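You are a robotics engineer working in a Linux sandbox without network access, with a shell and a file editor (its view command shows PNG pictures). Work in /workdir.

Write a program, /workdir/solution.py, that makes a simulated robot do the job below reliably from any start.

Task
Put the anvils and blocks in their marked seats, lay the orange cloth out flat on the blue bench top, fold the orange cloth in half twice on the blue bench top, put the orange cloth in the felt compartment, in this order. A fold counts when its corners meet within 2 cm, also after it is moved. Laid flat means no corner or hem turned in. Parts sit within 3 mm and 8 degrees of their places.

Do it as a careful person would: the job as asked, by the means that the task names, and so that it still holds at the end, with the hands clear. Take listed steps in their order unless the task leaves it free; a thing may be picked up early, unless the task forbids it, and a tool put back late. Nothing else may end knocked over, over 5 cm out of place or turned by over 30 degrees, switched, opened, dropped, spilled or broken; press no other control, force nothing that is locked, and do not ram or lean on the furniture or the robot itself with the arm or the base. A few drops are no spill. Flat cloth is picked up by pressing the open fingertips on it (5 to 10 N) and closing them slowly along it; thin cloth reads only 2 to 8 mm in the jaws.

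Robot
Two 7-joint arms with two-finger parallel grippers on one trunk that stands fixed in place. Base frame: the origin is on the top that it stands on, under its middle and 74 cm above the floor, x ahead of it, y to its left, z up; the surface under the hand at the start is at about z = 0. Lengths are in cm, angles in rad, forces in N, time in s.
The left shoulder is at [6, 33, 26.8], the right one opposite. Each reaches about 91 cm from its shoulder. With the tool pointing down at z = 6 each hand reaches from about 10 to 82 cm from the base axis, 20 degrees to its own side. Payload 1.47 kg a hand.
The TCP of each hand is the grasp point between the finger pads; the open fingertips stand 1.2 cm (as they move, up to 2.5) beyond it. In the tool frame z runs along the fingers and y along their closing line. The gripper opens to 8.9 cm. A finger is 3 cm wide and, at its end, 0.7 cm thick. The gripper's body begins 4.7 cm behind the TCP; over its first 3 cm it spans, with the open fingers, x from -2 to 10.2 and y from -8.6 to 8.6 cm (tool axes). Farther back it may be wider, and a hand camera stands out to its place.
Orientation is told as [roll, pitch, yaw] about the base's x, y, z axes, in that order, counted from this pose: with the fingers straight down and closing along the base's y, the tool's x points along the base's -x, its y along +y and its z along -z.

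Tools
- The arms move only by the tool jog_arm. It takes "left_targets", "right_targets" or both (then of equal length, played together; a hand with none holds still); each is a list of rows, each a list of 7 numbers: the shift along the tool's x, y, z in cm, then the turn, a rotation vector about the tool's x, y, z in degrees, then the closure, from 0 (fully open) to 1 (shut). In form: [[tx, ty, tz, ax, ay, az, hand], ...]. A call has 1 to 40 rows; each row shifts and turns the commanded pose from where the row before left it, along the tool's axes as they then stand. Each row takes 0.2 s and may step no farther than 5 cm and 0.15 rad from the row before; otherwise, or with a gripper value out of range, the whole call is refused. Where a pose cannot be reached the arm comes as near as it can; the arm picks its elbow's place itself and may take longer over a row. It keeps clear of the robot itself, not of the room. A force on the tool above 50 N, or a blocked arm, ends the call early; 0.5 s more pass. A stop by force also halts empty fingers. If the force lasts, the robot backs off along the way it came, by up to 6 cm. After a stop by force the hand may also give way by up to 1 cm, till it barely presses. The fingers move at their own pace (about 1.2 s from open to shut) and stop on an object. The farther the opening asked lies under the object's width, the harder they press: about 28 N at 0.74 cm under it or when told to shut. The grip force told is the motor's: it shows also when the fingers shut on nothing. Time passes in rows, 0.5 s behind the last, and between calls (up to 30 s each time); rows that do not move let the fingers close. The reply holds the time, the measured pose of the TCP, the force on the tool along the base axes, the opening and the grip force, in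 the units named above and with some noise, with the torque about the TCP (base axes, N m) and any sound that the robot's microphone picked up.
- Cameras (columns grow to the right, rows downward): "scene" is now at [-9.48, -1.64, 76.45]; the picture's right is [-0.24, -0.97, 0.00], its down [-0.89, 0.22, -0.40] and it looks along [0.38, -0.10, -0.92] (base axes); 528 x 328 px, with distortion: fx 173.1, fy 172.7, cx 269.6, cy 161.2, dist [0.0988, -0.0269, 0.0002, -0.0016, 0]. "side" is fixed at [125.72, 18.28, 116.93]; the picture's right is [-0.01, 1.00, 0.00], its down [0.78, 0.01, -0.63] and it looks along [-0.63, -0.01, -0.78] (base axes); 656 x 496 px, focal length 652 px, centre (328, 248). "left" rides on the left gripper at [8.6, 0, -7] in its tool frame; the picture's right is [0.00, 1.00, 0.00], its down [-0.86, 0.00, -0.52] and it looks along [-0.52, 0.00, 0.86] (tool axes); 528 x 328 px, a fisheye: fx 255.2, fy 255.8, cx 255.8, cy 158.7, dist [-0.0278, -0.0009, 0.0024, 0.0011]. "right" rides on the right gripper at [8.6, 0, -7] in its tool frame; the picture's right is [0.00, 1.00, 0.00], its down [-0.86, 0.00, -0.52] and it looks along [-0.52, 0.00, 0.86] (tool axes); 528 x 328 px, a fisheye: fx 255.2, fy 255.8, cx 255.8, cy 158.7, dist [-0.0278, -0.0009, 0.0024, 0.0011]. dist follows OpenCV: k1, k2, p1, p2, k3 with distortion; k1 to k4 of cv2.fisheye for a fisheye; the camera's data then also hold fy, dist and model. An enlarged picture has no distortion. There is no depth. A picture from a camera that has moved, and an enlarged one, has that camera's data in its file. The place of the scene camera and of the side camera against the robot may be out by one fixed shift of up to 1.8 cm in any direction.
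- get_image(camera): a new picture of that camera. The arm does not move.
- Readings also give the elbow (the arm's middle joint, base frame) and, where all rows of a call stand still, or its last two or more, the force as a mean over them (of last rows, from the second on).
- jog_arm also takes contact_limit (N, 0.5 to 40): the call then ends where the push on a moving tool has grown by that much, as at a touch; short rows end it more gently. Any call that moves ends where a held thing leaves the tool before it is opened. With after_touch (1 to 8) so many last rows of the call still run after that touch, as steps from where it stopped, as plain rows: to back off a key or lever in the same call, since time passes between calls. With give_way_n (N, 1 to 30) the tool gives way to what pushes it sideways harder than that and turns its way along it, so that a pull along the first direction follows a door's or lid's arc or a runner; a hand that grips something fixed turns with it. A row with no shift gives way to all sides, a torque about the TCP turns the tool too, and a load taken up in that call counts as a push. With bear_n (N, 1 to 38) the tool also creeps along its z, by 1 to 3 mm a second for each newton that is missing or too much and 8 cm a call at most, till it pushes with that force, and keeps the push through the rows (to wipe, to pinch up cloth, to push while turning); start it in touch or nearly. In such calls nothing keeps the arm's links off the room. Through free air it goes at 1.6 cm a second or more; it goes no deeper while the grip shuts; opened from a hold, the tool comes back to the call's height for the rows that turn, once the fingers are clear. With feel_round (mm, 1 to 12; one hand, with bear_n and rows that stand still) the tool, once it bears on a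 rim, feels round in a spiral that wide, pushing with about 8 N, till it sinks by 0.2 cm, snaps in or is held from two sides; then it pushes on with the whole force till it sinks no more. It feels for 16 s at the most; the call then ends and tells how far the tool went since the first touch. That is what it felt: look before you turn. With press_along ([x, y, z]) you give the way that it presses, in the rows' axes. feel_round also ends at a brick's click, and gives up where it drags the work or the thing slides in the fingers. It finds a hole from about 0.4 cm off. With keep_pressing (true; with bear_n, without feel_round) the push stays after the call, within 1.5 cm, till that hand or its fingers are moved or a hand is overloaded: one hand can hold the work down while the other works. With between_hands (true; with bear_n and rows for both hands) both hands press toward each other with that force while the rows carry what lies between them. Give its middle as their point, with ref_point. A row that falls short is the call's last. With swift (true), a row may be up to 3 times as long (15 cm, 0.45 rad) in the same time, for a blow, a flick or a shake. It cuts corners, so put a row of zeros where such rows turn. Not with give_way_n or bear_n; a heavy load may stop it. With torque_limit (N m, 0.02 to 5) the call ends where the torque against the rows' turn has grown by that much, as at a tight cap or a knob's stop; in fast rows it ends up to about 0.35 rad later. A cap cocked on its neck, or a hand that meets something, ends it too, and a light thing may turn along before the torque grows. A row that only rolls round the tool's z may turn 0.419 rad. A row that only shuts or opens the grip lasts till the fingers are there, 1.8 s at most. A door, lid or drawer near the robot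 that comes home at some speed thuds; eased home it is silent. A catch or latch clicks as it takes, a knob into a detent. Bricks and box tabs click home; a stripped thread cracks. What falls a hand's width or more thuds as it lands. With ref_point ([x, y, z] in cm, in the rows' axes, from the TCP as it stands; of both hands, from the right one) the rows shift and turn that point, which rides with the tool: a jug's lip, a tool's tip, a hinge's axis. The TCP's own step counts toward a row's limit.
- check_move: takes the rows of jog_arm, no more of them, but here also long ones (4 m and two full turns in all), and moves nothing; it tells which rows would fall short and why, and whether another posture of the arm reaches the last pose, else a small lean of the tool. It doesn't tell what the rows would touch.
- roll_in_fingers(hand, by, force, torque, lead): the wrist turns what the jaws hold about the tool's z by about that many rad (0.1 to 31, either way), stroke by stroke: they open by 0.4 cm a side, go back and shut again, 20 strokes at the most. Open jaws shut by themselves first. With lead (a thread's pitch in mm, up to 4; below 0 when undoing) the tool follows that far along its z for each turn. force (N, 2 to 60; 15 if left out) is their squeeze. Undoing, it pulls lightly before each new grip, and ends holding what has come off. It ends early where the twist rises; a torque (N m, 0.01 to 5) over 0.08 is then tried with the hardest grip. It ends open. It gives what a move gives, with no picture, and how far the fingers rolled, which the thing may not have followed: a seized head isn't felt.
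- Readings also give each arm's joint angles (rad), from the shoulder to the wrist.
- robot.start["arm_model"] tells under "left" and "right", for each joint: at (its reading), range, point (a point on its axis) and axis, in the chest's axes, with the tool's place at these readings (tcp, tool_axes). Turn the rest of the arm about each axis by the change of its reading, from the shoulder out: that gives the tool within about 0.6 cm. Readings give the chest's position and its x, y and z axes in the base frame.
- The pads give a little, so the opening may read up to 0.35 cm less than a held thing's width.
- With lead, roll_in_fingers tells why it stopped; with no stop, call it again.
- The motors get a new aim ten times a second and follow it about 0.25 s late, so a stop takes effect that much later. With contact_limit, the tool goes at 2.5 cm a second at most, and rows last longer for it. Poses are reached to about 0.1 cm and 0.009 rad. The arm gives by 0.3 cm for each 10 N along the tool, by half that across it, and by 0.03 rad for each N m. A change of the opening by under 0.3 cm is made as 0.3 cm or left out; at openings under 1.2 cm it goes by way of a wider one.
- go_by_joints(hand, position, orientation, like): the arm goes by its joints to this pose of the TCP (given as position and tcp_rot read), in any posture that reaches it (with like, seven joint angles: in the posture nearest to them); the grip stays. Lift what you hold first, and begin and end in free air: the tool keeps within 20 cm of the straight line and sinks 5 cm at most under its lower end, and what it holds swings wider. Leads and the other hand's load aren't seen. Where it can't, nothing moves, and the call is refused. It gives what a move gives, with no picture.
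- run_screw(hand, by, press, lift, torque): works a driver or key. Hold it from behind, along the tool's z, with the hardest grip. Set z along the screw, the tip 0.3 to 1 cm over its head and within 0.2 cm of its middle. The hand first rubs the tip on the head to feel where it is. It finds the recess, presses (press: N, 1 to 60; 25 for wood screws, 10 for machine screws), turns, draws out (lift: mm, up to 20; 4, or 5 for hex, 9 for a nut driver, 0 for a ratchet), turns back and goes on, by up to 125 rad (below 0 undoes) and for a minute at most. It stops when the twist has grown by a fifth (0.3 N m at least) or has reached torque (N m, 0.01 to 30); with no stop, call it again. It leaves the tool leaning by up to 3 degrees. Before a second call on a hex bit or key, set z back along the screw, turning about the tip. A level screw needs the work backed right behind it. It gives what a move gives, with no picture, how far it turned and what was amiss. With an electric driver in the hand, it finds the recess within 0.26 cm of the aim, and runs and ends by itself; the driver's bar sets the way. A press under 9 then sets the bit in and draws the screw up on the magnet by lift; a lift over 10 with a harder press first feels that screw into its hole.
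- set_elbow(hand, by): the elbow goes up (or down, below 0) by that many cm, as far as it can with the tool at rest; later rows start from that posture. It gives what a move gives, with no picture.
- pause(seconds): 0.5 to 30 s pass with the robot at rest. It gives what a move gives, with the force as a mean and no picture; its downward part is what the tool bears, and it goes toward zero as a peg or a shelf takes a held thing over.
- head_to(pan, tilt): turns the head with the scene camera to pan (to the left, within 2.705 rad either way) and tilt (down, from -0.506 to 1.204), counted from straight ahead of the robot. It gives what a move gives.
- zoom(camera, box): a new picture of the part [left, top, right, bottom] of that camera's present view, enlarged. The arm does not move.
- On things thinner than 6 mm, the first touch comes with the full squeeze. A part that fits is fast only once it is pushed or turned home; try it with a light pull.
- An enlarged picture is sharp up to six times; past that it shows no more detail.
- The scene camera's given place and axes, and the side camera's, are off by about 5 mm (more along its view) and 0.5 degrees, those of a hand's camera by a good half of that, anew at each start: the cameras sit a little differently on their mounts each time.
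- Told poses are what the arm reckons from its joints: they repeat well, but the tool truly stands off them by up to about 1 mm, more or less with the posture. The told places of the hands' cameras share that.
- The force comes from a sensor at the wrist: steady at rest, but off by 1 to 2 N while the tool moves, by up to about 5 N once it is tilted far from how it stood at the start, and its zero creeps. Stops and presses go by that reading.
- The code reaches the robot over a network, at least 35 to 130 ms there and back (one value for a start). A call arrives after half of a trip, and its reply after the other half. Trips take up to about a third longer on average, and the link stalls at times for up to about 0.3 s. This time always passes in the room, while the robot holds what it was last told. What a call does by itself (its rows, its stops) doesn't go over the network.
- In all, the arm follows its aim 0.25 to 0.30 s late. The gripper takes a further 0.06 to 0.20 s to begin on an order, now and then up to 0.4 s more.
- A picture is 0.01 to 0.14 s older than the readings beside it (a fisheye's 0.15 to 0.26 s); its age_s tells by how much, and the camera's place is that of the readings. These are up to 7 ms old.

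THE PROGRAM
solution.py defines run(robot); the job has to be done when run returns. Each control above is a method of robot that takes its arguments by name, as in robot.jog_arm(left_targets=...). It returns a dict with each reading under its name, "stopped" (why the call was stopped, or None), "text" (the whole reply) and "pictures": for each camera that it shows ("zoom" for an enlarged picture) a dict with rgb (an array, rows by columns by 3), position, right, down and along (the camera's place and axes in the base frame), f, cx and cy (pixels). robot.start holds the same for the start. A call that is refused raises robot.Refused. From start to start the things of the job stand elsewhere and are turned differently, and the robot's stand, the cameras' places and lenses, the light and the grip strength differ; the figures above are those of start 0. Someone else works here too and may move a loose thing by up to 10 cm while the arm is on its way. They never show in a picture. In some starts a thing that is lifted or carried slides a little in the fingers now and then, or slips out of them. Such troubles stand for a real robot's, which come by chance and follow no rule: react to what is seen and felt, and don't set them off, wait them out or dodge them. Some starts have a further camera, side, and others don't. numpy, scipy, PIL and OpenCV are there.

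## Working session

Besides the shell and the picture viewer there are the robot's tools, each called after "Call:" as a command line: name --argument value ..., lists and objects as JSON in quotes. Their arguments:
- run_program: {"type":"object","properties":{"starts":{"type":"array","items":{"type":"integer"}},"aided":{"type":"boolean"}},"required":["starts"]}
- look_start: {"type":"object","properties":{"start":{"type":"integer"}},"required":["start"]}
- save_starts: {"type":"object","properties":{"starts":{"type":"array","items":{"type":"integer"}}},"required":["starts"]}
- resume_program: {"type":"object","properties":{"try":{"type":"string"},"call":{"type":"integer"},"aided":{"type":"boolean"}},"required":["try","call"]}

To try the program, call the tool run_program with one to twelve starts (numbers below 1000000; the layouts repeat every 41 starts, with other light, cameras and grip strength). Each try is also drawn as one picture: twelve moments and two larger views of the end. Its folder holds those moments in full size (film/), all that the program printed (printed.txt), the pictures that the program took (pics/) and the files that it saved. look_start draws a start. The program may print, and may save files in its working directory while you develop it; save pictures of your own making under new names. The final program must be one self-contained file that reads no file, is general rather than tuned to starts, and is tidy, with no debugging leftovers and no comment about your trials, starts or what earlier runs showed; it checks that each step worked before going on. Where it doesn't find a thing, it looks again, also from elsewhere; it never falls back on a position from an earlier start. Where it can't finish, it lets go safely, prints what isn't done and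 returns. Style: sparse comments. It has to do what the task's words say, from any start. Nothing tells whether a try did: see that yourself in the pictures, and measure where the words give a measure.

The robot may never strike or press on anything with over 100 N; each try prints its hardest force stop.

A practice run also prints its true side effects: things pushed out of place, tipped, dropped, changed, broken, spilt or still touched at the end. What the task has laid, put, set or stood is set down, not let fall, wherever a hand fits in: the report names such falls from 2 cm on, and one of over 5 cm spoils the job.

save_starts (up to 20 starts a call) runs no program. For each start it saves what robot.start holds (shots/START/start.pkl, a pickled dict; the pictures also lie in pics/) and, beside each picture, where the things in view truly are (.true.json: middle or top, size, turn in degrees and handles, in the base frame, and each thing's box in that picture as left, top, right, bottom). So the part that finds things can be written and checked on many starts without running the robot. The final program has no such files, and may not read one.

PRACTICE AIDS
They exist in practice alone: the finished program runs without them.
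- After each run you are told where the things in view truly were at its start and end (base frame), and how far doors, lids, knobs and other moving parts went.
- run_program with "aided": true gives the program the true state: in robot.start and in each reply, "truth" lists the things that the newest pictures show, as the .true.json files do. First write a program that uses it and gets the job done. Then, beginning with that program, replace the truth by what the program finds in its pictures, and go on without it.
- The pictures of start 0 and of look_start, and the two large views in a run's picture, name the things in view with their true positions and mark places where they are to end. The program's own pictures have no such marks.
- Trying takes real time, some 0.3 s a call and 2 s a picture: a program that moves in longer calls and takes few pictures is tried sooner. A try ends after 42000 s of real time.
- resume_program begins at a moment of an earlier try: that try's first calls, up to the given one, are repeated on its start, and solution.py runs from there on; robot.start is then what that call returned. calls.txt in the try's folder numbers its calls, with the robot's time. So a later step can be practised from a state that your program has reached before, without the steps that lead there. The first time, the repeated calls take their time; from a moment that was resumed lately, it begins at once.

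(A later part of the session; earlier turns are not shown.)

View /workdir/pics/m.png

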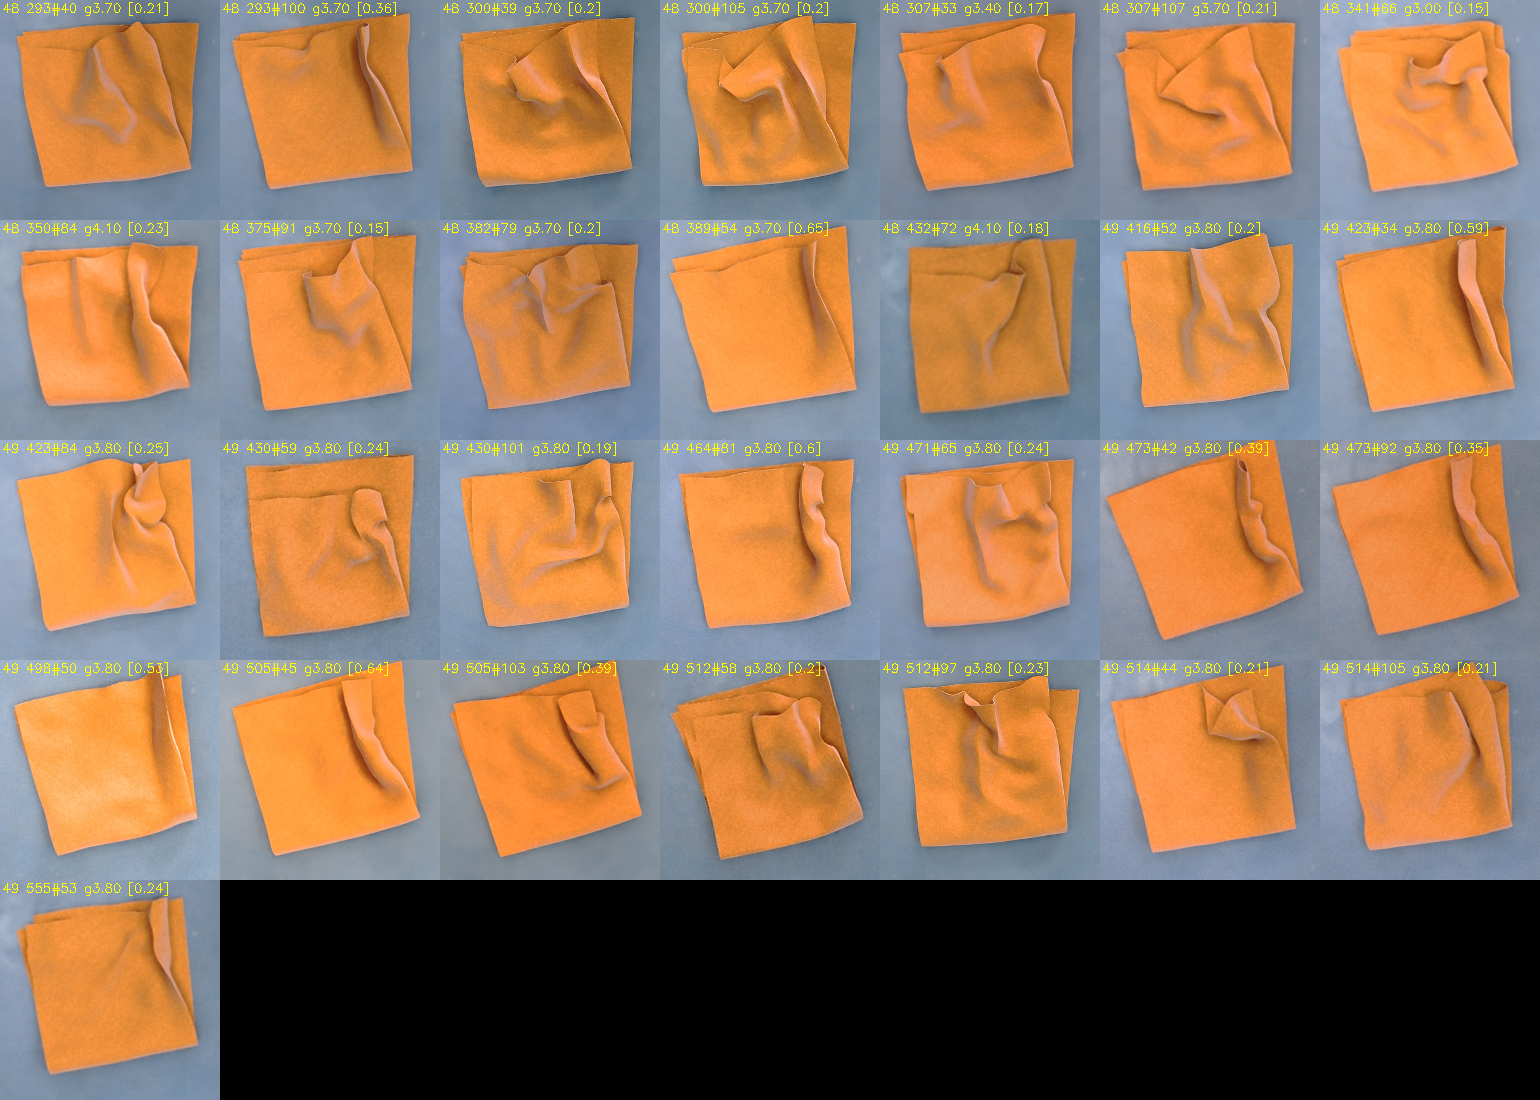

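```bash
cd /workdir
for s in 423 416 514 473; do echo $s; grep -n "ACT: f2\|edge\|pinched\|hand: \|joints" runs/049_start$s/log.txt | awk '/ACT: f2/{p++} p==1' | head -9 | cut -c1-110; done; sed -n 1,3p runs/049_start423/calls.txt; cat callat.py
```

```text
423
97:[162 383] ACT: f2
107:[176 407] edge: -26.25 [ 24.67 -25.32   0.  ] 9.01 15.42 5.79
115:[194 428] hand: #18 ([[26.0, -28.3, -2.0], [25.7, -30.5, -1.1], [20.9, -0.3, 0.1], [21.1, 0.4, 0.1]], 2.5,
118:[197 437] hand: #19 ([[25.8, -30.3, 0.7], [25.4, -30.7, 0.9], [20.9, -0.3, 0.1], [21.1, 0.4, 0.1]], 2.5, 0
130:[214 514] pinched: [0.59] [0.0]
131:[214 515] hand: #22
143:[229 592] hand: #30
148:[237 629] joints: [1.99, 0.892, -0.953, 1.819, 0.211, 0.436, -0.548] [-24.97  14.43  42.79] [-0.436, 0.312
174:[273 690] edge: -26.25 [ 24.57 -25.06   0.  ] 7.75 15.52 6.02
416
183:[309 765] ACT: f2
193:[322 791] edge: -26.70 [ 24.96 -25.83   0.  ] 9.67 15.75 5.61
201:[341 815] hand: #36 ([[21.4, -0.0, 0.1], [26.2, -30.6, -0.6], [25.5, -28.9, -1.9], [20.7, -0.5, 0.1]], 1.5
204:[344 829] hand: #37 ([[21.4, -0.0, 0.1], [26.0, -30.8, 0.8], [25.8, -31.1, 0.8], [20.7, -0.5, 0.1]], 1.5, 
216:[362 900] pinched: [0.2] [0.0]
217:[362 901] hand: #40
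229:[377 970] hand: #48
234:[385 1006] joints: [1.972, 0.939, -0.969, 1.772, 0.298, 0.449, -0.625] [-24.18  14.98  41.72] [-1.274, 0.9
272:[446 1108] pinched: [0.17] [0.0]
514
177:[277 703] ACT: f2
187:[291 725] edge: -27.15 [ 34.85 -25.92  -0.  ] 7.76 15.54 5.67
195:[309 745] hand: #28 ([[31.7, 0.0, 0.2], [31.8, -0.2, 0.1], [36.4, -29.6, -1.9], [35.6, -30.3, -0.3]], 2.2,
198:[312 754] hand: #29 ([[31.7, 0.0, 0.2], [31.8, -0.2, 0.1], [36.6, -31.1, 0.6], [35.6, -30.4, 0.7]], 2.2, 0
210:[331 823] pinched: [0.21] [0.0]
211:[331 825] hand: #32
223:[346 896] hand: #40
228:[354 927] joints: [1.923, 0.956, -0.955, 1.717, 0.284, 0.48, -0.606] [-12.78  14.69  41.2 ] [-0.197, 0.365
253:[390 983] edge: -27.10 [ 34.4  -25.67  -0.  ] 6.61 15.74 5.84
473
157:[247 669] ACT: f2
167:[261 692] edge: -26.50 [ 34.98 -26.    -0.  ] 9.33 15.65 5.20
175:[279 712] hand: #26 ([[30.4, -0.1, 0.3], [35.9, -28.4, -2.0], [35.7, -29.8, -1.7], [30.8, -0.4, 0.4]], 2.0
178:[282 722] hand: #27 ([[30.4, -0.1, 0.3], [35.9, -30.4, 0.6], [35.7, -30.7, 0.7], [30.8, -0.4, 0.4]], 1.9, 
190:[300 797] pinched: [0.39] [0.0]
191:[300 798] hand: #30
203:[315 873] hand: #38
208:[323 912] joints: [2.023, 0.942, -1.007, 1.831, 0.353, 0.428, -0.658] [-15.23  15.48  41.8 ] [-0.037, 0.31
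233:[358 972] edge: -26.60 [ 34.27 -25.36  -0.  ] 7.42 15.76 5.89
1 0.1 s get_image
2 3.9 s jog_arm
3 6.7 s jog_arm
"""callat.py run act: call numbers at which each ACT begins"""
import sys,glob,re
for d in sorted(glob.glob(f'runs/{int(sys.argv[1]):03d}_start*')):
    C=[(int(l.split()[0]),float(l.split()[1])) for l in open(d+'/calls.txt') if l[0].isdigit()]
    T=[float(l[1:].split()[0]) for l in open(d+'/log.txt') if 'ACT: '+sys.argv[2] in l]
    print(d[5:],[(int(t),max(n for n,s in C if s<=t+.5)) for t in T])
```

```bash
cd /workdir; ls; wc -l src/*.py; cat build.sh
```

```text
__pycache__
a.txt
args.txt
b.txt
build.sh
bx.sh
cal.pkl
callat.py
crop.py
dev.py
ed.py
f0.py
f1.py
f2.py
f3.py
f4.py
helds.py
looks.py
mock.py
mock4.py
mock5.py
mont.py
moved.py
pics
pin.py
queue.txt
runs
seq.py
shots
solution.py
src
start0
t1.py
t10.py
t11.py
t12.py
t13.py
t14.py
t15.py
t16.py
t17.py
t17b.py
t18.py
t19.py
t2.py
t20.py
t21.py
t22.py
t23.py
t24.py
t24b.py
t25.py
t26.py
t27.py
t28.py
t29.py
t3.py
t30.py
t31.py
t32.py
t33.py
t34.py
t4.py
t5.py
t6.py
t7.py
t8.py
t9.py
tab.py
tops.py
truths.py
    43 src/_x.py
   307 src/base.py
   406 src/cloth.py
   102 src/devhooks.py
    44 src/exp1.py
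    26 src/exp10.py
    30 src/exp11.py
    21 src/exp2.py
    17 src/exp3.py
   132 src/exp4.py
    59 src/exp5.py
    50 src/exp6.py
    23 src/exp7.py
    49 src/exp8.py
    15 src/exp9.py
   363 src/fold.py
    13 src/known.py
    33 src/main.py
   346 src/parts.py
    26 src/run_all.py
    34 src/run_cloth.py
    10 src/run_parts.py
    46 src/run_res.py
   168 src/shapes.py
   171 src/spread.py
   269 src/survey.py
   181 src/vision.py
  2984 total
#!/bin/bash
# usage: build.sh main-file [more modules]
cd /workdir/src
m=$1
C="cloth.py spread.py fold.py"
cat base.py shapes.py vision.py survey.py parts.py $C main.py devhooks.py $m.py > ../solution.py
python -m pyflakes ../solution.py 2>/dev/null || python -m py_compile ../solution.py
```

```bash
cd /workdir; cat src/fold.py
```

```text
OVERHANG, BITE, CARRY_PITCH = 2.6, 2.0, 0.65
TRAIN = 24.1
# The lower pad lifts a drooping hem along its arc, or it would fold it under: way outward, height and opening.
SCOOP = [(0.5, -2.2, 4.6), (1.0, -1.6, 4.0), (1.25, -0.9, 3.4), (1.35, -0.3, 2.8), (1.35, 0.1, 2.4),
         *[(1.35, 0.2, width) for width in (2.4, 1.6, 0.8, 0, 0, 0)]]


def layer_corners(view, corner, inward, screens):
    """Where corners of cloth show in a view from in front, the clearest first: two sharp edges run inward round a bright wedge."""
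    grid, angles = pixel_grid([220, 220]), np.radians(np.arange(-30, 31, 7.5))
    places = corner + 0.3 * UP + (grid * 0.04 - 3.2) @ [level(heading(inward) + s * np.pi / 4) for s in (-1, 1)]
    red, _, blue = np.moveaxis(sample(blur(view.rgb, 0.9), view.project(places)), -1, 0)
    tone = np.log(red + 40) - 0.3 * np.log(blue + 40)
    slope, legs = np.dstack([cv2.Scharr(tone, -1, *d) / 32 for d in ((1, 0), (0, 1))]), {}
    for order, angle in product((1, -1), angles):
        along, across = level(angle)[:2][::order], level(angle + np.pi / 2)[:2][::order]
        rise = np.float32(slope @ across)
        edge = rise - 1.5 * np.abs(slope @ along) - np.max([sample(rise, grid + across * s) for s in (-2.5, 2.5)], 0).clip(0)
        edge = cv2.dilate(np.float32(np.clip(edge / 0.025, 0, 1)), np.ones((2, 2)))
        ahead, behind = (np.mean([sample(edge, grid + along * s) for s in steps], 0) for steps in (range(2, 9), range(-9, -3)))
        legs[order, angle] = ahead - 0.3 * behind
    score = blur(np.max([np.minimum(legs[1, a], legs[-1, b]) for a, b in product(angles, repeat=2) if -0.7 < a + b < 0.45], 0), 1)
    on_cloth = np.roll(red - blue, (-4, -4), (0, 1)) > 0.3 * np.percentile(red - blue, 90)
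    peaks = (score == ndimage.maximum_filter(score, 13)) & (score > 0.55) & on_cloth
    found = places[peaks][np.argsort(-score[peaks])]
    return found[in_sight(view, found, 12) & ~hidden(screens, view.pose.p, found, -0.15)]


def clasp_pose(tips, outward, pitch, width=0.0):
    """The right hand pitched over to take a hem between its jaws; tips is the end of the lower pad."""
    axes = tool_axes(heading(outward) - np.pi / 2, -outward * pitch)
    return tips_at(tips + axes[:, 1] * np.sign(axes[2, 1]) * width / 2, axes, width)


class Flip(Hold):
    """The end of the once folded cloth: the left hand pinches it beside the spine, the right clasps its open corner.

    The last entry of a station tells how far that end is turned over.
    """

    TURNED = 9.4

    def __init__(self, rig, corner, inset, gape):
        super().__init__(rig, {"left": (corner([inset, BITE, 0]), corner.R[:, 0])}, [1], gape)
        self.hands, self.inset, self.station[4] = list(HANDS), inset, 0

    def widen(self, by):
        super().widen(by)
        self.inset -= by

    def tools(self, station):
        tips, along, roll = station[:3], level(station[3]), np.pi * station[4] / self.TURNED
        lean = lean_to_reach(self.rig.shoulder["left"], tips) - along * 0.45 * np.sin(roll)
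        apart, slant = self.inset - BITE - 0.3 - 0.6 * np.sin(roll), np.pi / 4 - roll / 2
        return {"left": tips_at(tips, tool_axes(station[3] - np.pi / 2 - roll, lean)),
                "right": tips_at(tips - along * apart, tool_axes(station[3] + np.pi - slant, level(station[3] + slant) * CARRY_PITCH))}

    def over(self, far, way):
        """Stations by how far the fingers are short of the far corner's hem, their height and the share of the turn."""
        return [np.array([*far([self.inset, -short, z]), heading(far.R[:, 0]), self.TURNED * share]) for short, z, share in way]


class Folding(Spreading):
    """Spreads the cloth, folds it twice and lays it on the felt.

    For a fold the cloth is hung up by one end, its free half is laid down backward, and the held end is brought forward onto it.
    """

    def side_pinch(self, outline, side, offset):
        """A pinch across one side of the outline, offset along it from its middle."""
        outward, middle = outline.facing(*side), outline.at(side).mean(0)
        axes = np.array([np.cross(UP, outward), outward])
        hem = np.polyfit(*axes @ (outline.stretch(*side)[10:-10] - middle).T, 1)
        return middle + [offset, np.polyval(hem, offset) - GAPE - ON_HEM] @ axes, outward

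    def turning_point(self, hold, hem, outward):
        return hold.at(hem - outward * (TRAIN - hold.depth), 12, outward)

    def first_holds(self, outline):
        outward, hem = -self.across, self.place(-1, -5)
        side = max(outline.sides, key=lambda side: outline.facing(*side) @ self.way(-80))
        half = min(outline.length(*side) + 0.4, CLOTH_SIDE) / 2 - FINGER_IN
        hold = Hold(self.rig, {h: self.side_pinch(outline, side, SIDE[h] * half) for h in HANDS}, (1, 1), GAPE)
        hold.neat, drop, turning_point = True, CLOTH_SIDE - hold.depth, self.turning_point(hold, hem, outward)
        yield self.over_brink(hold, outward, drop, [turning_point])
        hold.descent = [hold.at(hem - outward * 9, 12, outward), turning_point]
        yield hold.hang(hold.at(hem + outward * 9, drop + 3.2, outward))

    def free_corner(self, hand, guess, outward, sideways, bluntest):
        """Where a corner of the cloth's free end lies, or None if it is cut off or its layers have come apart."""
        view, axes = self.rig.close_up(hand, guess, 7), np.array([outward, sideways])
        points = view.on_level(np.argwhere(cloth_mask(view, self.site))[::3, ::-1], 0.2)
        points = points[~hidden(self.obstacles + view.fingers, view.pose.p, points, 0.3)] - guess
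        points = points[(np.abs(points) < 6).all(1)] @ axes.T
        if len(points) < 200:
            return None
        a, b = points.T
        aside = np.percentile(b[a > np.percentile(a, 99.9) - 3.5], 99.8)
        corner = np.array([np.percentile(a[b > aside - 3.5], 99.8), aside])
        cut = corner.sum() - np.percentile(a + b, 99.98)
        split = norm(points[(a + 0.4 * b).argmax()] - points[(0.4 * a + b).argmax()])
        debug("corner", dict(keep=1, view=view, case=self.site.case), hand, self.site.case.inv()(guess + corner @ axes), *corner, cut, split, cloth_truth(self))
        return guess + corner @ axes if cut < bluntest and split < 2.0 and norm(corner) < 4 else None

    def free_end(self, hold, bluntest):
        """The left and the right corner that lie before the hands, or None if they are not lying straight."""
        outward, corners = level(hold.station[3]), []
        for h in HANDS:
            sideways = np.cross(UP, outward) * hold.side * SIDE[h]
            guess = at_height(hold.mouth(h, hold.station), 0) + outward * (TRAIN - hold.depth) + sideways * FINGER_IN
            corners.append(self.free_corner(h if h in hold.pinching else "left", guess, outward, sideways, bluntest))
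            if corners[-1] is None:
                return None
        hem, axis = corners[0] - corners[1], unit(at_height(np.mean(corners, 0) - hold.station[:3], 0))
        debug("square", norm(hem) - hold.span - 2 * FINGER_IN, hem @ axis)
        return corners if abs(norm(hem) - hold.span - 2 * FINGER_IN) < 2 and abs(hem @ axis) < 1.7 else None

    def lay_back(self, hold, bluntest):
        """Hang the cloth up and lay its free half down; gives that half's corners."""
        self.trail, self.held = None, []
        for way_up in (hold.rise, hold.rise[-2:], hold.rise[-2:]):
            self.carry(hold, way_up)
            self.tighten(hold)
            self.carry(hold, hold.descent, 3, rest=3)
            corners = self.free_end(hold, bluntest)
            if corners:
                return corners
            debug("ACT", "re")
        self.follow(hold, glide([hold.station, hold.at(hold.station[:3] - 6 * level(hold.station[3]), 1.5)]))
        raise Trouble("the cloth's free end would not lie straight")

    def bring_over(self, hold, hem, outward, ground):
        """Carry the held end forward until it is at hem, and pin it there."""
        short = hold.depth - 1.3
        self.carry(hold, [hold.at(hem - outward * (short + by), z, outward) for by, z in ((6.5, 10.5), (1.5, 4.5), (0, 2.1))], 2.2)
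        self.trail, self.last_seen, hold.ground = outward, hem - outward * CLOTH_SIDE / 4, ground
        self.land(hold)

    def corners_apart(self, stacks):
        """The hands that see corners which do not meet; a stack is its place, its number of corners, its diagonal and the view's heading."""
        rig, apart = self.rig, []
        goals = {h: camera_pose(place, 18, heading(self.way(sight)), 0.75) for h, (place, _, _, sight) in stacks.items()}
        rig.move({h: rig.route(h, goal, 8) for h, goal in goals.items()}, FULL_OPEN, step=4.8, swing=0.14, rest=2)
        for h, (place, count, diagonal, _) in stacks.items():
            view = rig.close_up(h, place + self.way(diagonal), 4.5)
            corners = layer_corners(view, place, self.way(diagonal), self.obstacles)[:count]
            spread = norm(corners[:, None] - corners).max() if len(corners) else np.inf
            debug("front", dict(keep=1, view=view, case=self.site.case, corner=place, inward=self.way(diagonal)), h, len(corners), "SPREAD", float(spread), fold_error(15 if max(s[1] for s in stacks.values()) > 2 else 31), cloth_truth(self))
            if spread > 1.93:
                apart.append(h)
        return apart

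    def inspect(self, stacks):
        """Make sure that the corners meet, if need be after pressing them flat."""
        apart = self.corners_apart(stacks)
        if len(stacks) == 2 and apart:
            self.look_from_above(self.last_seen, 20)
        for hand in apart:
            place, count, diagonal, _ = stacks[hand]
            self.pat(hand, place + self.way(diagonal) + UP * count * LAYER, -self.way(diagonal), 2.5)
            if len(apart) == 2:
                self.look_from_above(self.last_seen, 20)
        if apart and self.corners_apart(stacks):
            raise Trouble("the cloth's corners do not meet")

    def checked(self, outline, length):
        debug("FOLDED", fold_error(length))
        if not (outline.is_rectangle(length, CLOTH_SIDE / 2, 2.2) and 0.935 < outline.share * 2 * CLOTH_SIDE / length < 1.11):
            raise Trouble("the cloth's layers do not lie evenly")
        return outline

    def first_fold(self, hold):
        """Hang the cloth up by one hem, lay its free half down backward and bring the hem forward onto it."""
        debug("ACT", "f1")
        self.pinch(hold, 0.8)
        left, right = self.lay_back(hold, 1.4)
        line, hem = unit(left - right), (left + right) / 2
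        self.bring_over(hold, hem + line * (0.05 + 0.4 * (hold.station[:3] - hem) @ line), np.cross(line, UP), 0)
        self.unpinch(hold, hold.gape + 0.2)
        self.inspect({"left": (left, 2, 135, 135), "right": (right, 2, 45, 45)})
        return self.checked(self.look(20, 0.3), CLOTH_SIDE)

    def slide(self, spot, layers, facing, shift, spin=0.0, lift=True):
        """Press the open fingertips on the folded cloth and move it over the bench as one piece."""
        rig = self.rig
        self.press_on(Hold(rig, {"left": (at_height(spot, (layers + 1) * LAYER / 2), facing)}, [-1], 7.0, sweep=0), 7.0)
        start, shares = rig.pose("left"), np.linspace(0, 1, int(max(norm(shift) / 1.5, abs(spin) / 0.13)) + 5)
        rig.move({"left": [Pose(start.p + at_height(shift * s, -0.15), turn(UP * spin * s) @ start.R) for s in shares]}, swing=0.149, rest=1)
        debug("slid", rig.force("left"))
        if lift:
            rig.stroke({"left": np.outer([0.5, 1.5, 4], UP)}, [7.0] * 3)

    def corner_of(self, outline, way):
        """The corner from which one side runs about along way and the other to the left of that, and the first side's length."""
        end, edge = (max(outline.sides, key=lambda side: outline.facing(*side) @ -w) for w in (way, np.cross(UP, way)))
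        way = -unit(np.cross(outline.facing(*edge), UP) * outline.length(*edge) + outline.facing(*end) * outline.length(*end))
        corner = Pose(outline.at(end[1]), turn(UP * heading(way)))
        points = corner.inv()(outline.points)
        least = points[norm(points) < 3.5].min(0)
        return Pose(corner(least), corner.R), points[points[:, 1] < 5, 0].max() - least[0]

    def line_up(self, outline, layers, way, press):
        """Slide the folded cloth until its open corner lies at the bench's edge; gives that corner and the cloth's width."""
        length, spot, facing = 2 * CLOTH_SIDE / layers, -9, self.way(8)
        for _ in range(4):
            corner, width = self.corner_of(outline, way)
            goal = Pose(self.place(spot, self.brink + 1.2), turn(UP * heading(facing)))
            spin = wrap(heading(facing) - heading(corner.R[:, 0]))
            if abs(spin) < 0.09 and norm(goal.p - corner.p) < 2.2:
                return corner, width
            self.slide(corner(press), layers, self.way(175 - np.degrees(max(spin, 0))), goal(press) - corner(press), spin)
            self.last_seen, way = (goal @ corner.inv())(outline.middle), level(heading(facing) - 0.3 * spin)
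            outline = self.checked(self.look(8 + 0.4 * length), length)
            self.brink = self.find_brink(outline.view, spot)
        raise Trouble("the cloth would not slide to the bench's edge")

    def clasp(self, outline, layers, way, press):
        """Slide the open corner off the bench's edge into the right hand's waiting jaws, which take it along its diagonal."""
        rig, length = self.rig, 2 * CLOTH_SIDE / layers
        for _ in range(3):
            corner, width = self.line_up(outline, layers, way, press)
            inward, back, tips = corner.R[:, 1], -corner.R @ level(np.pi / 4), corner([OVERHANG, OVERHANG, 0])
            shift = inward * ((self.place(0, self.brink - 0.7) - tips - 1.55 * np.cross(back, UP)) @ self.across) / (inward @ self.across)
            debug("edge", self.brink, self.site.case.inv()(corner.p), np.degrees(heading(corner.R[:, 0]) - heading(self.along)), width, norm(shift))
            waiting = clasp_pose(tips + shift - 2.5 * UP, back, 1.3, 4.6)
            beside = waiting.shifted(-2.5 * self.across)
            if not (rig.move({"right": rig.route("right", beside.shifted(9 * UP), 14) + [beside.shifted(4.5 * UP)]}, 4.6, rest=1)
                    and rig.move({"right": [beside, waiting]}, step=0.5, contact_limit=12, rest=2)):
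                raise Trouble("the right hand did not get to the bench's edge")
            debug("waiting", rig.force("right"), rig.state["right_joint angles"], rig.pose("right").p - waiting.p)
            fingers = inward if layers == 2 else self.way(170)
            self.slide(corner(press), layers, fingers, shift, lift=False)
            debug("hand", dict(keep=1, view=rig.close_up("right", tips + shift, 5), case=self.site.case), cloth_truth(self))
            scoop = [clasp_pose(tips + shift + back * by + UP * z, back, 1.3, w).p - waiting.p for by, z, w in SCOOP]
            rig.stroke({"right": scoop}, [w for *_, w in SCOOP])
            debug("clasped", rig.width("right"), rig.force("right"))
            debug("hand", dict(keep=1, view=rig.close_up("right", tips + shift, 4), case=self.site.case), cloth_truth(self))
            if layers / 2 + 0.4 < rig.width("right") / LAYER < 2.3 * layers:
                return corner.shifted(shift), width
            rig.move({"right": waiting}, 4.6, rest=4)
            rig.stroke({"left": [*np.linspace(0, -shift, 7), *(np.outer([0.5, 1.5, 4], UP) - shift)]}, [7.0] * 10)
            outline, way = self.checked(self.look(8 + 0.4 * length), length), corner.R[:, 0]
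        raise Trouble("the right hand did not catch the cloth's corner")

    def unclasp(self, outward):
        way = (0, 0.3), (0, 0.6), (0, 0.7), (0.5, 0.7), (1.5, 0.8), (2.5, 1.1), (3.3, 1.8), (3.8, 3), (3.9, 6)
        self.rig.stroke({"right": [outward * by + UP * z for by, z in way]}, [2.0] * len(way))

    def take_end(self, outline):
        """Turn the strip to lie across the bench and take hold of its end; gives the hold and the far open corner."""
        rig = self.rig
        corner, width = self.clasp(outline, 2, self.across, [8.5, 14.5, 0])
        inward = corner.R @ level(np.pi / 4)
        rig.move({"right": clasp_pose(corner([BITE + 0.45, BITE + 0.45, 1.4]), -inward, CARRY_PITCH)})
        rig.stroke(dict.fromkeys(HANDS, np.outer(np.linspace(0, 10.5, 12), inward)), dict(left=[7.0] * 12, right=[0] * 12))
        rig.stroke({"left": np.outer([0.5, 1.5, 4], UP)}, [7.0] * 3)
        corner, along, forward = corner.shifted(10.5 * inward), corner.R[:, 0], corner.R[:, 1]
        debug("peek", self, corner([8, 15, 0]), self.site.case.inv()(corner.p))
        self.last_seen = corner([8, 15, 0])
        for inset, gape in ((4.7, 3.8), (5.0, 4.1), (4.4, 3.7)):
            above = Flip(rig, corner, width - inset, gape).jaws("left", 7).shifted(9 * UP)
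            rig.move({"left": rig.route("left", above, 9)}, 7, step=4.8, swing=0.14, rest=3)
            spine = self.free_corner("left", corner([width, 0, 0]), -forward, along, 2.2)
            corner = corner if spine is None else Pose(spine - width * along, corner.R)
            hold = Flip(rig, corner, width - inset, gape)
            try:
                self.pinch(hold, 0.9)
                debug("hand", dict(keep=1, view=rig.close_up("left", hold.station[:3], 5)))
                return hold, corner.shifted(CLOTH_SIDE * forward)
            except Trouble as trouble:
                print(trouble)
                debug("hand", dict(keep=1, view=rig.close_up("left", hold.station[:3], 5)))
        raise Trouble("the left hand did not catch the first fold")

    def stroke_out(self, hold):
        """While the right hand pins the turned end, the left lets go and strokes it flat toward the spine."""
        rig, along = self.rig, level(hold.station[3])
        tool, mouth = rig.pose("left"), at_height(hold.station[:3], 0)
        way = [(0, 1.0, 0), (0, 0.8, 1.2), (-0.2, 0.8, 2.2), (-0.4, 0.8, 3), (-0.5, 0.6, 3), (-0.5, 0.4, 3), (-0.5, 0.2, 3),
               *[(by, 0.2, 3) for by in (-0.5, *np.linspace(-0.5, 2.6, 8), 2.6)]]
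        left = [tips_at(mouth + along * (by + w / 2) + UP * z, tool_axes(tool_yaw(tool.R)), w).p - tool.p for by, z, w in way]
        rig.stroke(dict(left=left, right=np.outer(np.minimum(np.arange(len(way)) / 5, 1), -0.88 * UP)),
                   dict(left=[w for *_, w in way], right=[0] * len(way)))

    def second_fold(self, outline):
        """Turn one end over onto the other like a page, aiming anew at the far corner on the way."""
        debug("ACT", "f2")
        rig, (hold, far) = self.rig, self.take_end(outline)
        along, forward = far.R[:, 0], far.R[:, 1]
        for hand, way in (("left", [(29, 2.5, 0.06), (26.4, 6.5, 0.25), (21.2, 12, 0.4), (16, 13.5, 0.5)]),
                          ("right", [(10.5, 11, 0.66), (6.8, 8, 0.8)]), ("right", [(3.8, 5, 0.92)])):
            self.carry(hold, hold.over(far, way), 1.5, rest=2)
            seen = self.free_corner(hand, far([2 * (hand == "left"), 0, 0]), forward, -along, 2.2)
            far = far if seen is None else Pose(seen, far.R)
        self.carry(hold, hold.over(far, [(1.9, 3.4, 1), (1.55, 1.4, 1)]), 1.5, rest=2)
        debug("hand", dict(keep=1, view=rig.close_up("left", hold.station[:3], 7)))
        self.stroke_out(hold)
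        debug("peek", self, far([8, -8, 0]), rig.force("left"), rig.force("right"))
        rig.stroke({"right": [0.3 * UP, 0.65 * UP]}, [0, 0])
        self.unclasp(unit(forward - along))
        debug("joints", rig.state["right_joint angles"], self.site.case.inv()(rig.state["right_elbow"]), rig.state["left_joint angles"])
        rig.stroke({"left": np.outer([0.5, 2, 5], UP)}, [3] * 3)
        debug("peek", self, far([8, -8, 0]))
        self.last_seen = far([8, -8, 0])
        self.pat("right", far.p + self.way(-35) + 4 * LAYER * UP, -self.way(-35), 2.5)
        self.inspect({"right": (far.p, 4, -35, -15)})
        return self.checked(self.look(14, 0.3), CLOTH_SIDE / 2)

    def dangles(self):
        """Whether a corner that the jaws have missed trails on the felt before the hanging packet."""
        spots = self.site.case(FELT + (pixel_grid([15, 15]) * 0.5 - [1, 4]) @ np.eye(2, 3))
        view = self.rig.close_up("left", self.site.case(FELT), 12)
        share = sample(np.float32(cloth_mask(view, self.site)), view.project(spots)).mean()
        debug("dangle", dict(keep=1, view=view, case=self.site.case), float(share), cloth_truth(self))
        return share > 0.06

    def stow(self, outline):
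        """Take the packet by its four corners, so that they stay together, and lay it on the felt."""
        debug("ACT", "st")
        rig, felt, outward = self.rig, self.site.case(FELT), self.way(-45)
        frame, _ = self.clasp(outline, 4, -self.across, [7.9, 8.5, 0])
        corner, back, drop = frame.p, -frame.R @ level(np.pi / 4), 18
        rig.stroke({"left": np.outer([0.5, 1.5, 4], UP)}, [7.0] * 3)
        rig.move({"left": rig.route("left", camera_pose(felt, 52, heading(self.way(205)), 0.85))})
        up = [clasp_pose(corner - back * by + UP * z, back, pitch) for by, z, pitch in ((5, 5, 1.0), (10, 14, 0.6))]
        up.append(clasp_pose(self.place(-9, -13) + UP * (drop + 9), self.way(255), 0.45))
        over, down = ([clasp_pose(felt + outward * by + UP * z, outward, 0.45) for by, z in way] for way in
                      (((-4, drop + 7), (-10, drop + 4), (-10.5, drop + 1.5)), ((-6, drop - 1.6), (2, 9), (6.1, 3.4), (7.5, 1.6))))
        self.trail, missed = None, False
        for way, step, rest in ((up, 2.5, 0), (over, 2, 3), (down, 1.5, 1)):
            arrived = rig.move({"right": way}, step=step, rest=rest)
            self.last_seen = rig.pose("right").p
            debug("peek", self, rig.pose("right").p, rig.width("right"), rig.force("right"))
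            if not (arrived and self.holds("right")):
                if self.holds("right") and self.last_seen[2] > 9:
                    rig.move({"right": rig.route("right", clasp_pose(self.place(-8, -5) + 2 * UP, back, 0.45), self.last_seen[2])}, step=2.5)
                raise Trouble("the cloth did not get to the felt")
            missed |= way is over and self.dangles()
        self.unclasp(outward)
        debug("peek", self, felt + 8 * outward)
        if missed:
            raise Trouble("one of the cloth's corners was not in the jaws")
        self.pat("right", felt + 10.4 * outward + 4 * LAYER * UP, outward, 1.5)
        self.inspect({"right": (felt + 10.5 * outward, 4, 135, 135)})
        self.last_seen = felt
        outline = self.checked(self.look(14, FELT[2] + 0.3), CLOTH_SIDE / 2)
        debug("STOWED", np.abs(self.site.case.inv()(outline.points) - FELT).max(0), fold_error(15))
        if np.any(np.abs(self.site.case.inv()(outline.points) - FELT)[:, :2] > FELT_HALF + 0.3):
            raise Trouble("the cloth is not inside the felt compartment")

    def run(self):
        while True:
            self.steps_done = 0
            hold = self.spread(lambda outline: self.first_feasible(self.first_holds(outline)))
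            try:
                self.steps_done = 1
                packet = self.second_fold(self.first_fold(hold))
                self.steps_done = 2
                return self.stow(packet)
            except (Trouble, self.rig.robot.Refused) as trouble:
                self.recover(trouble)
```

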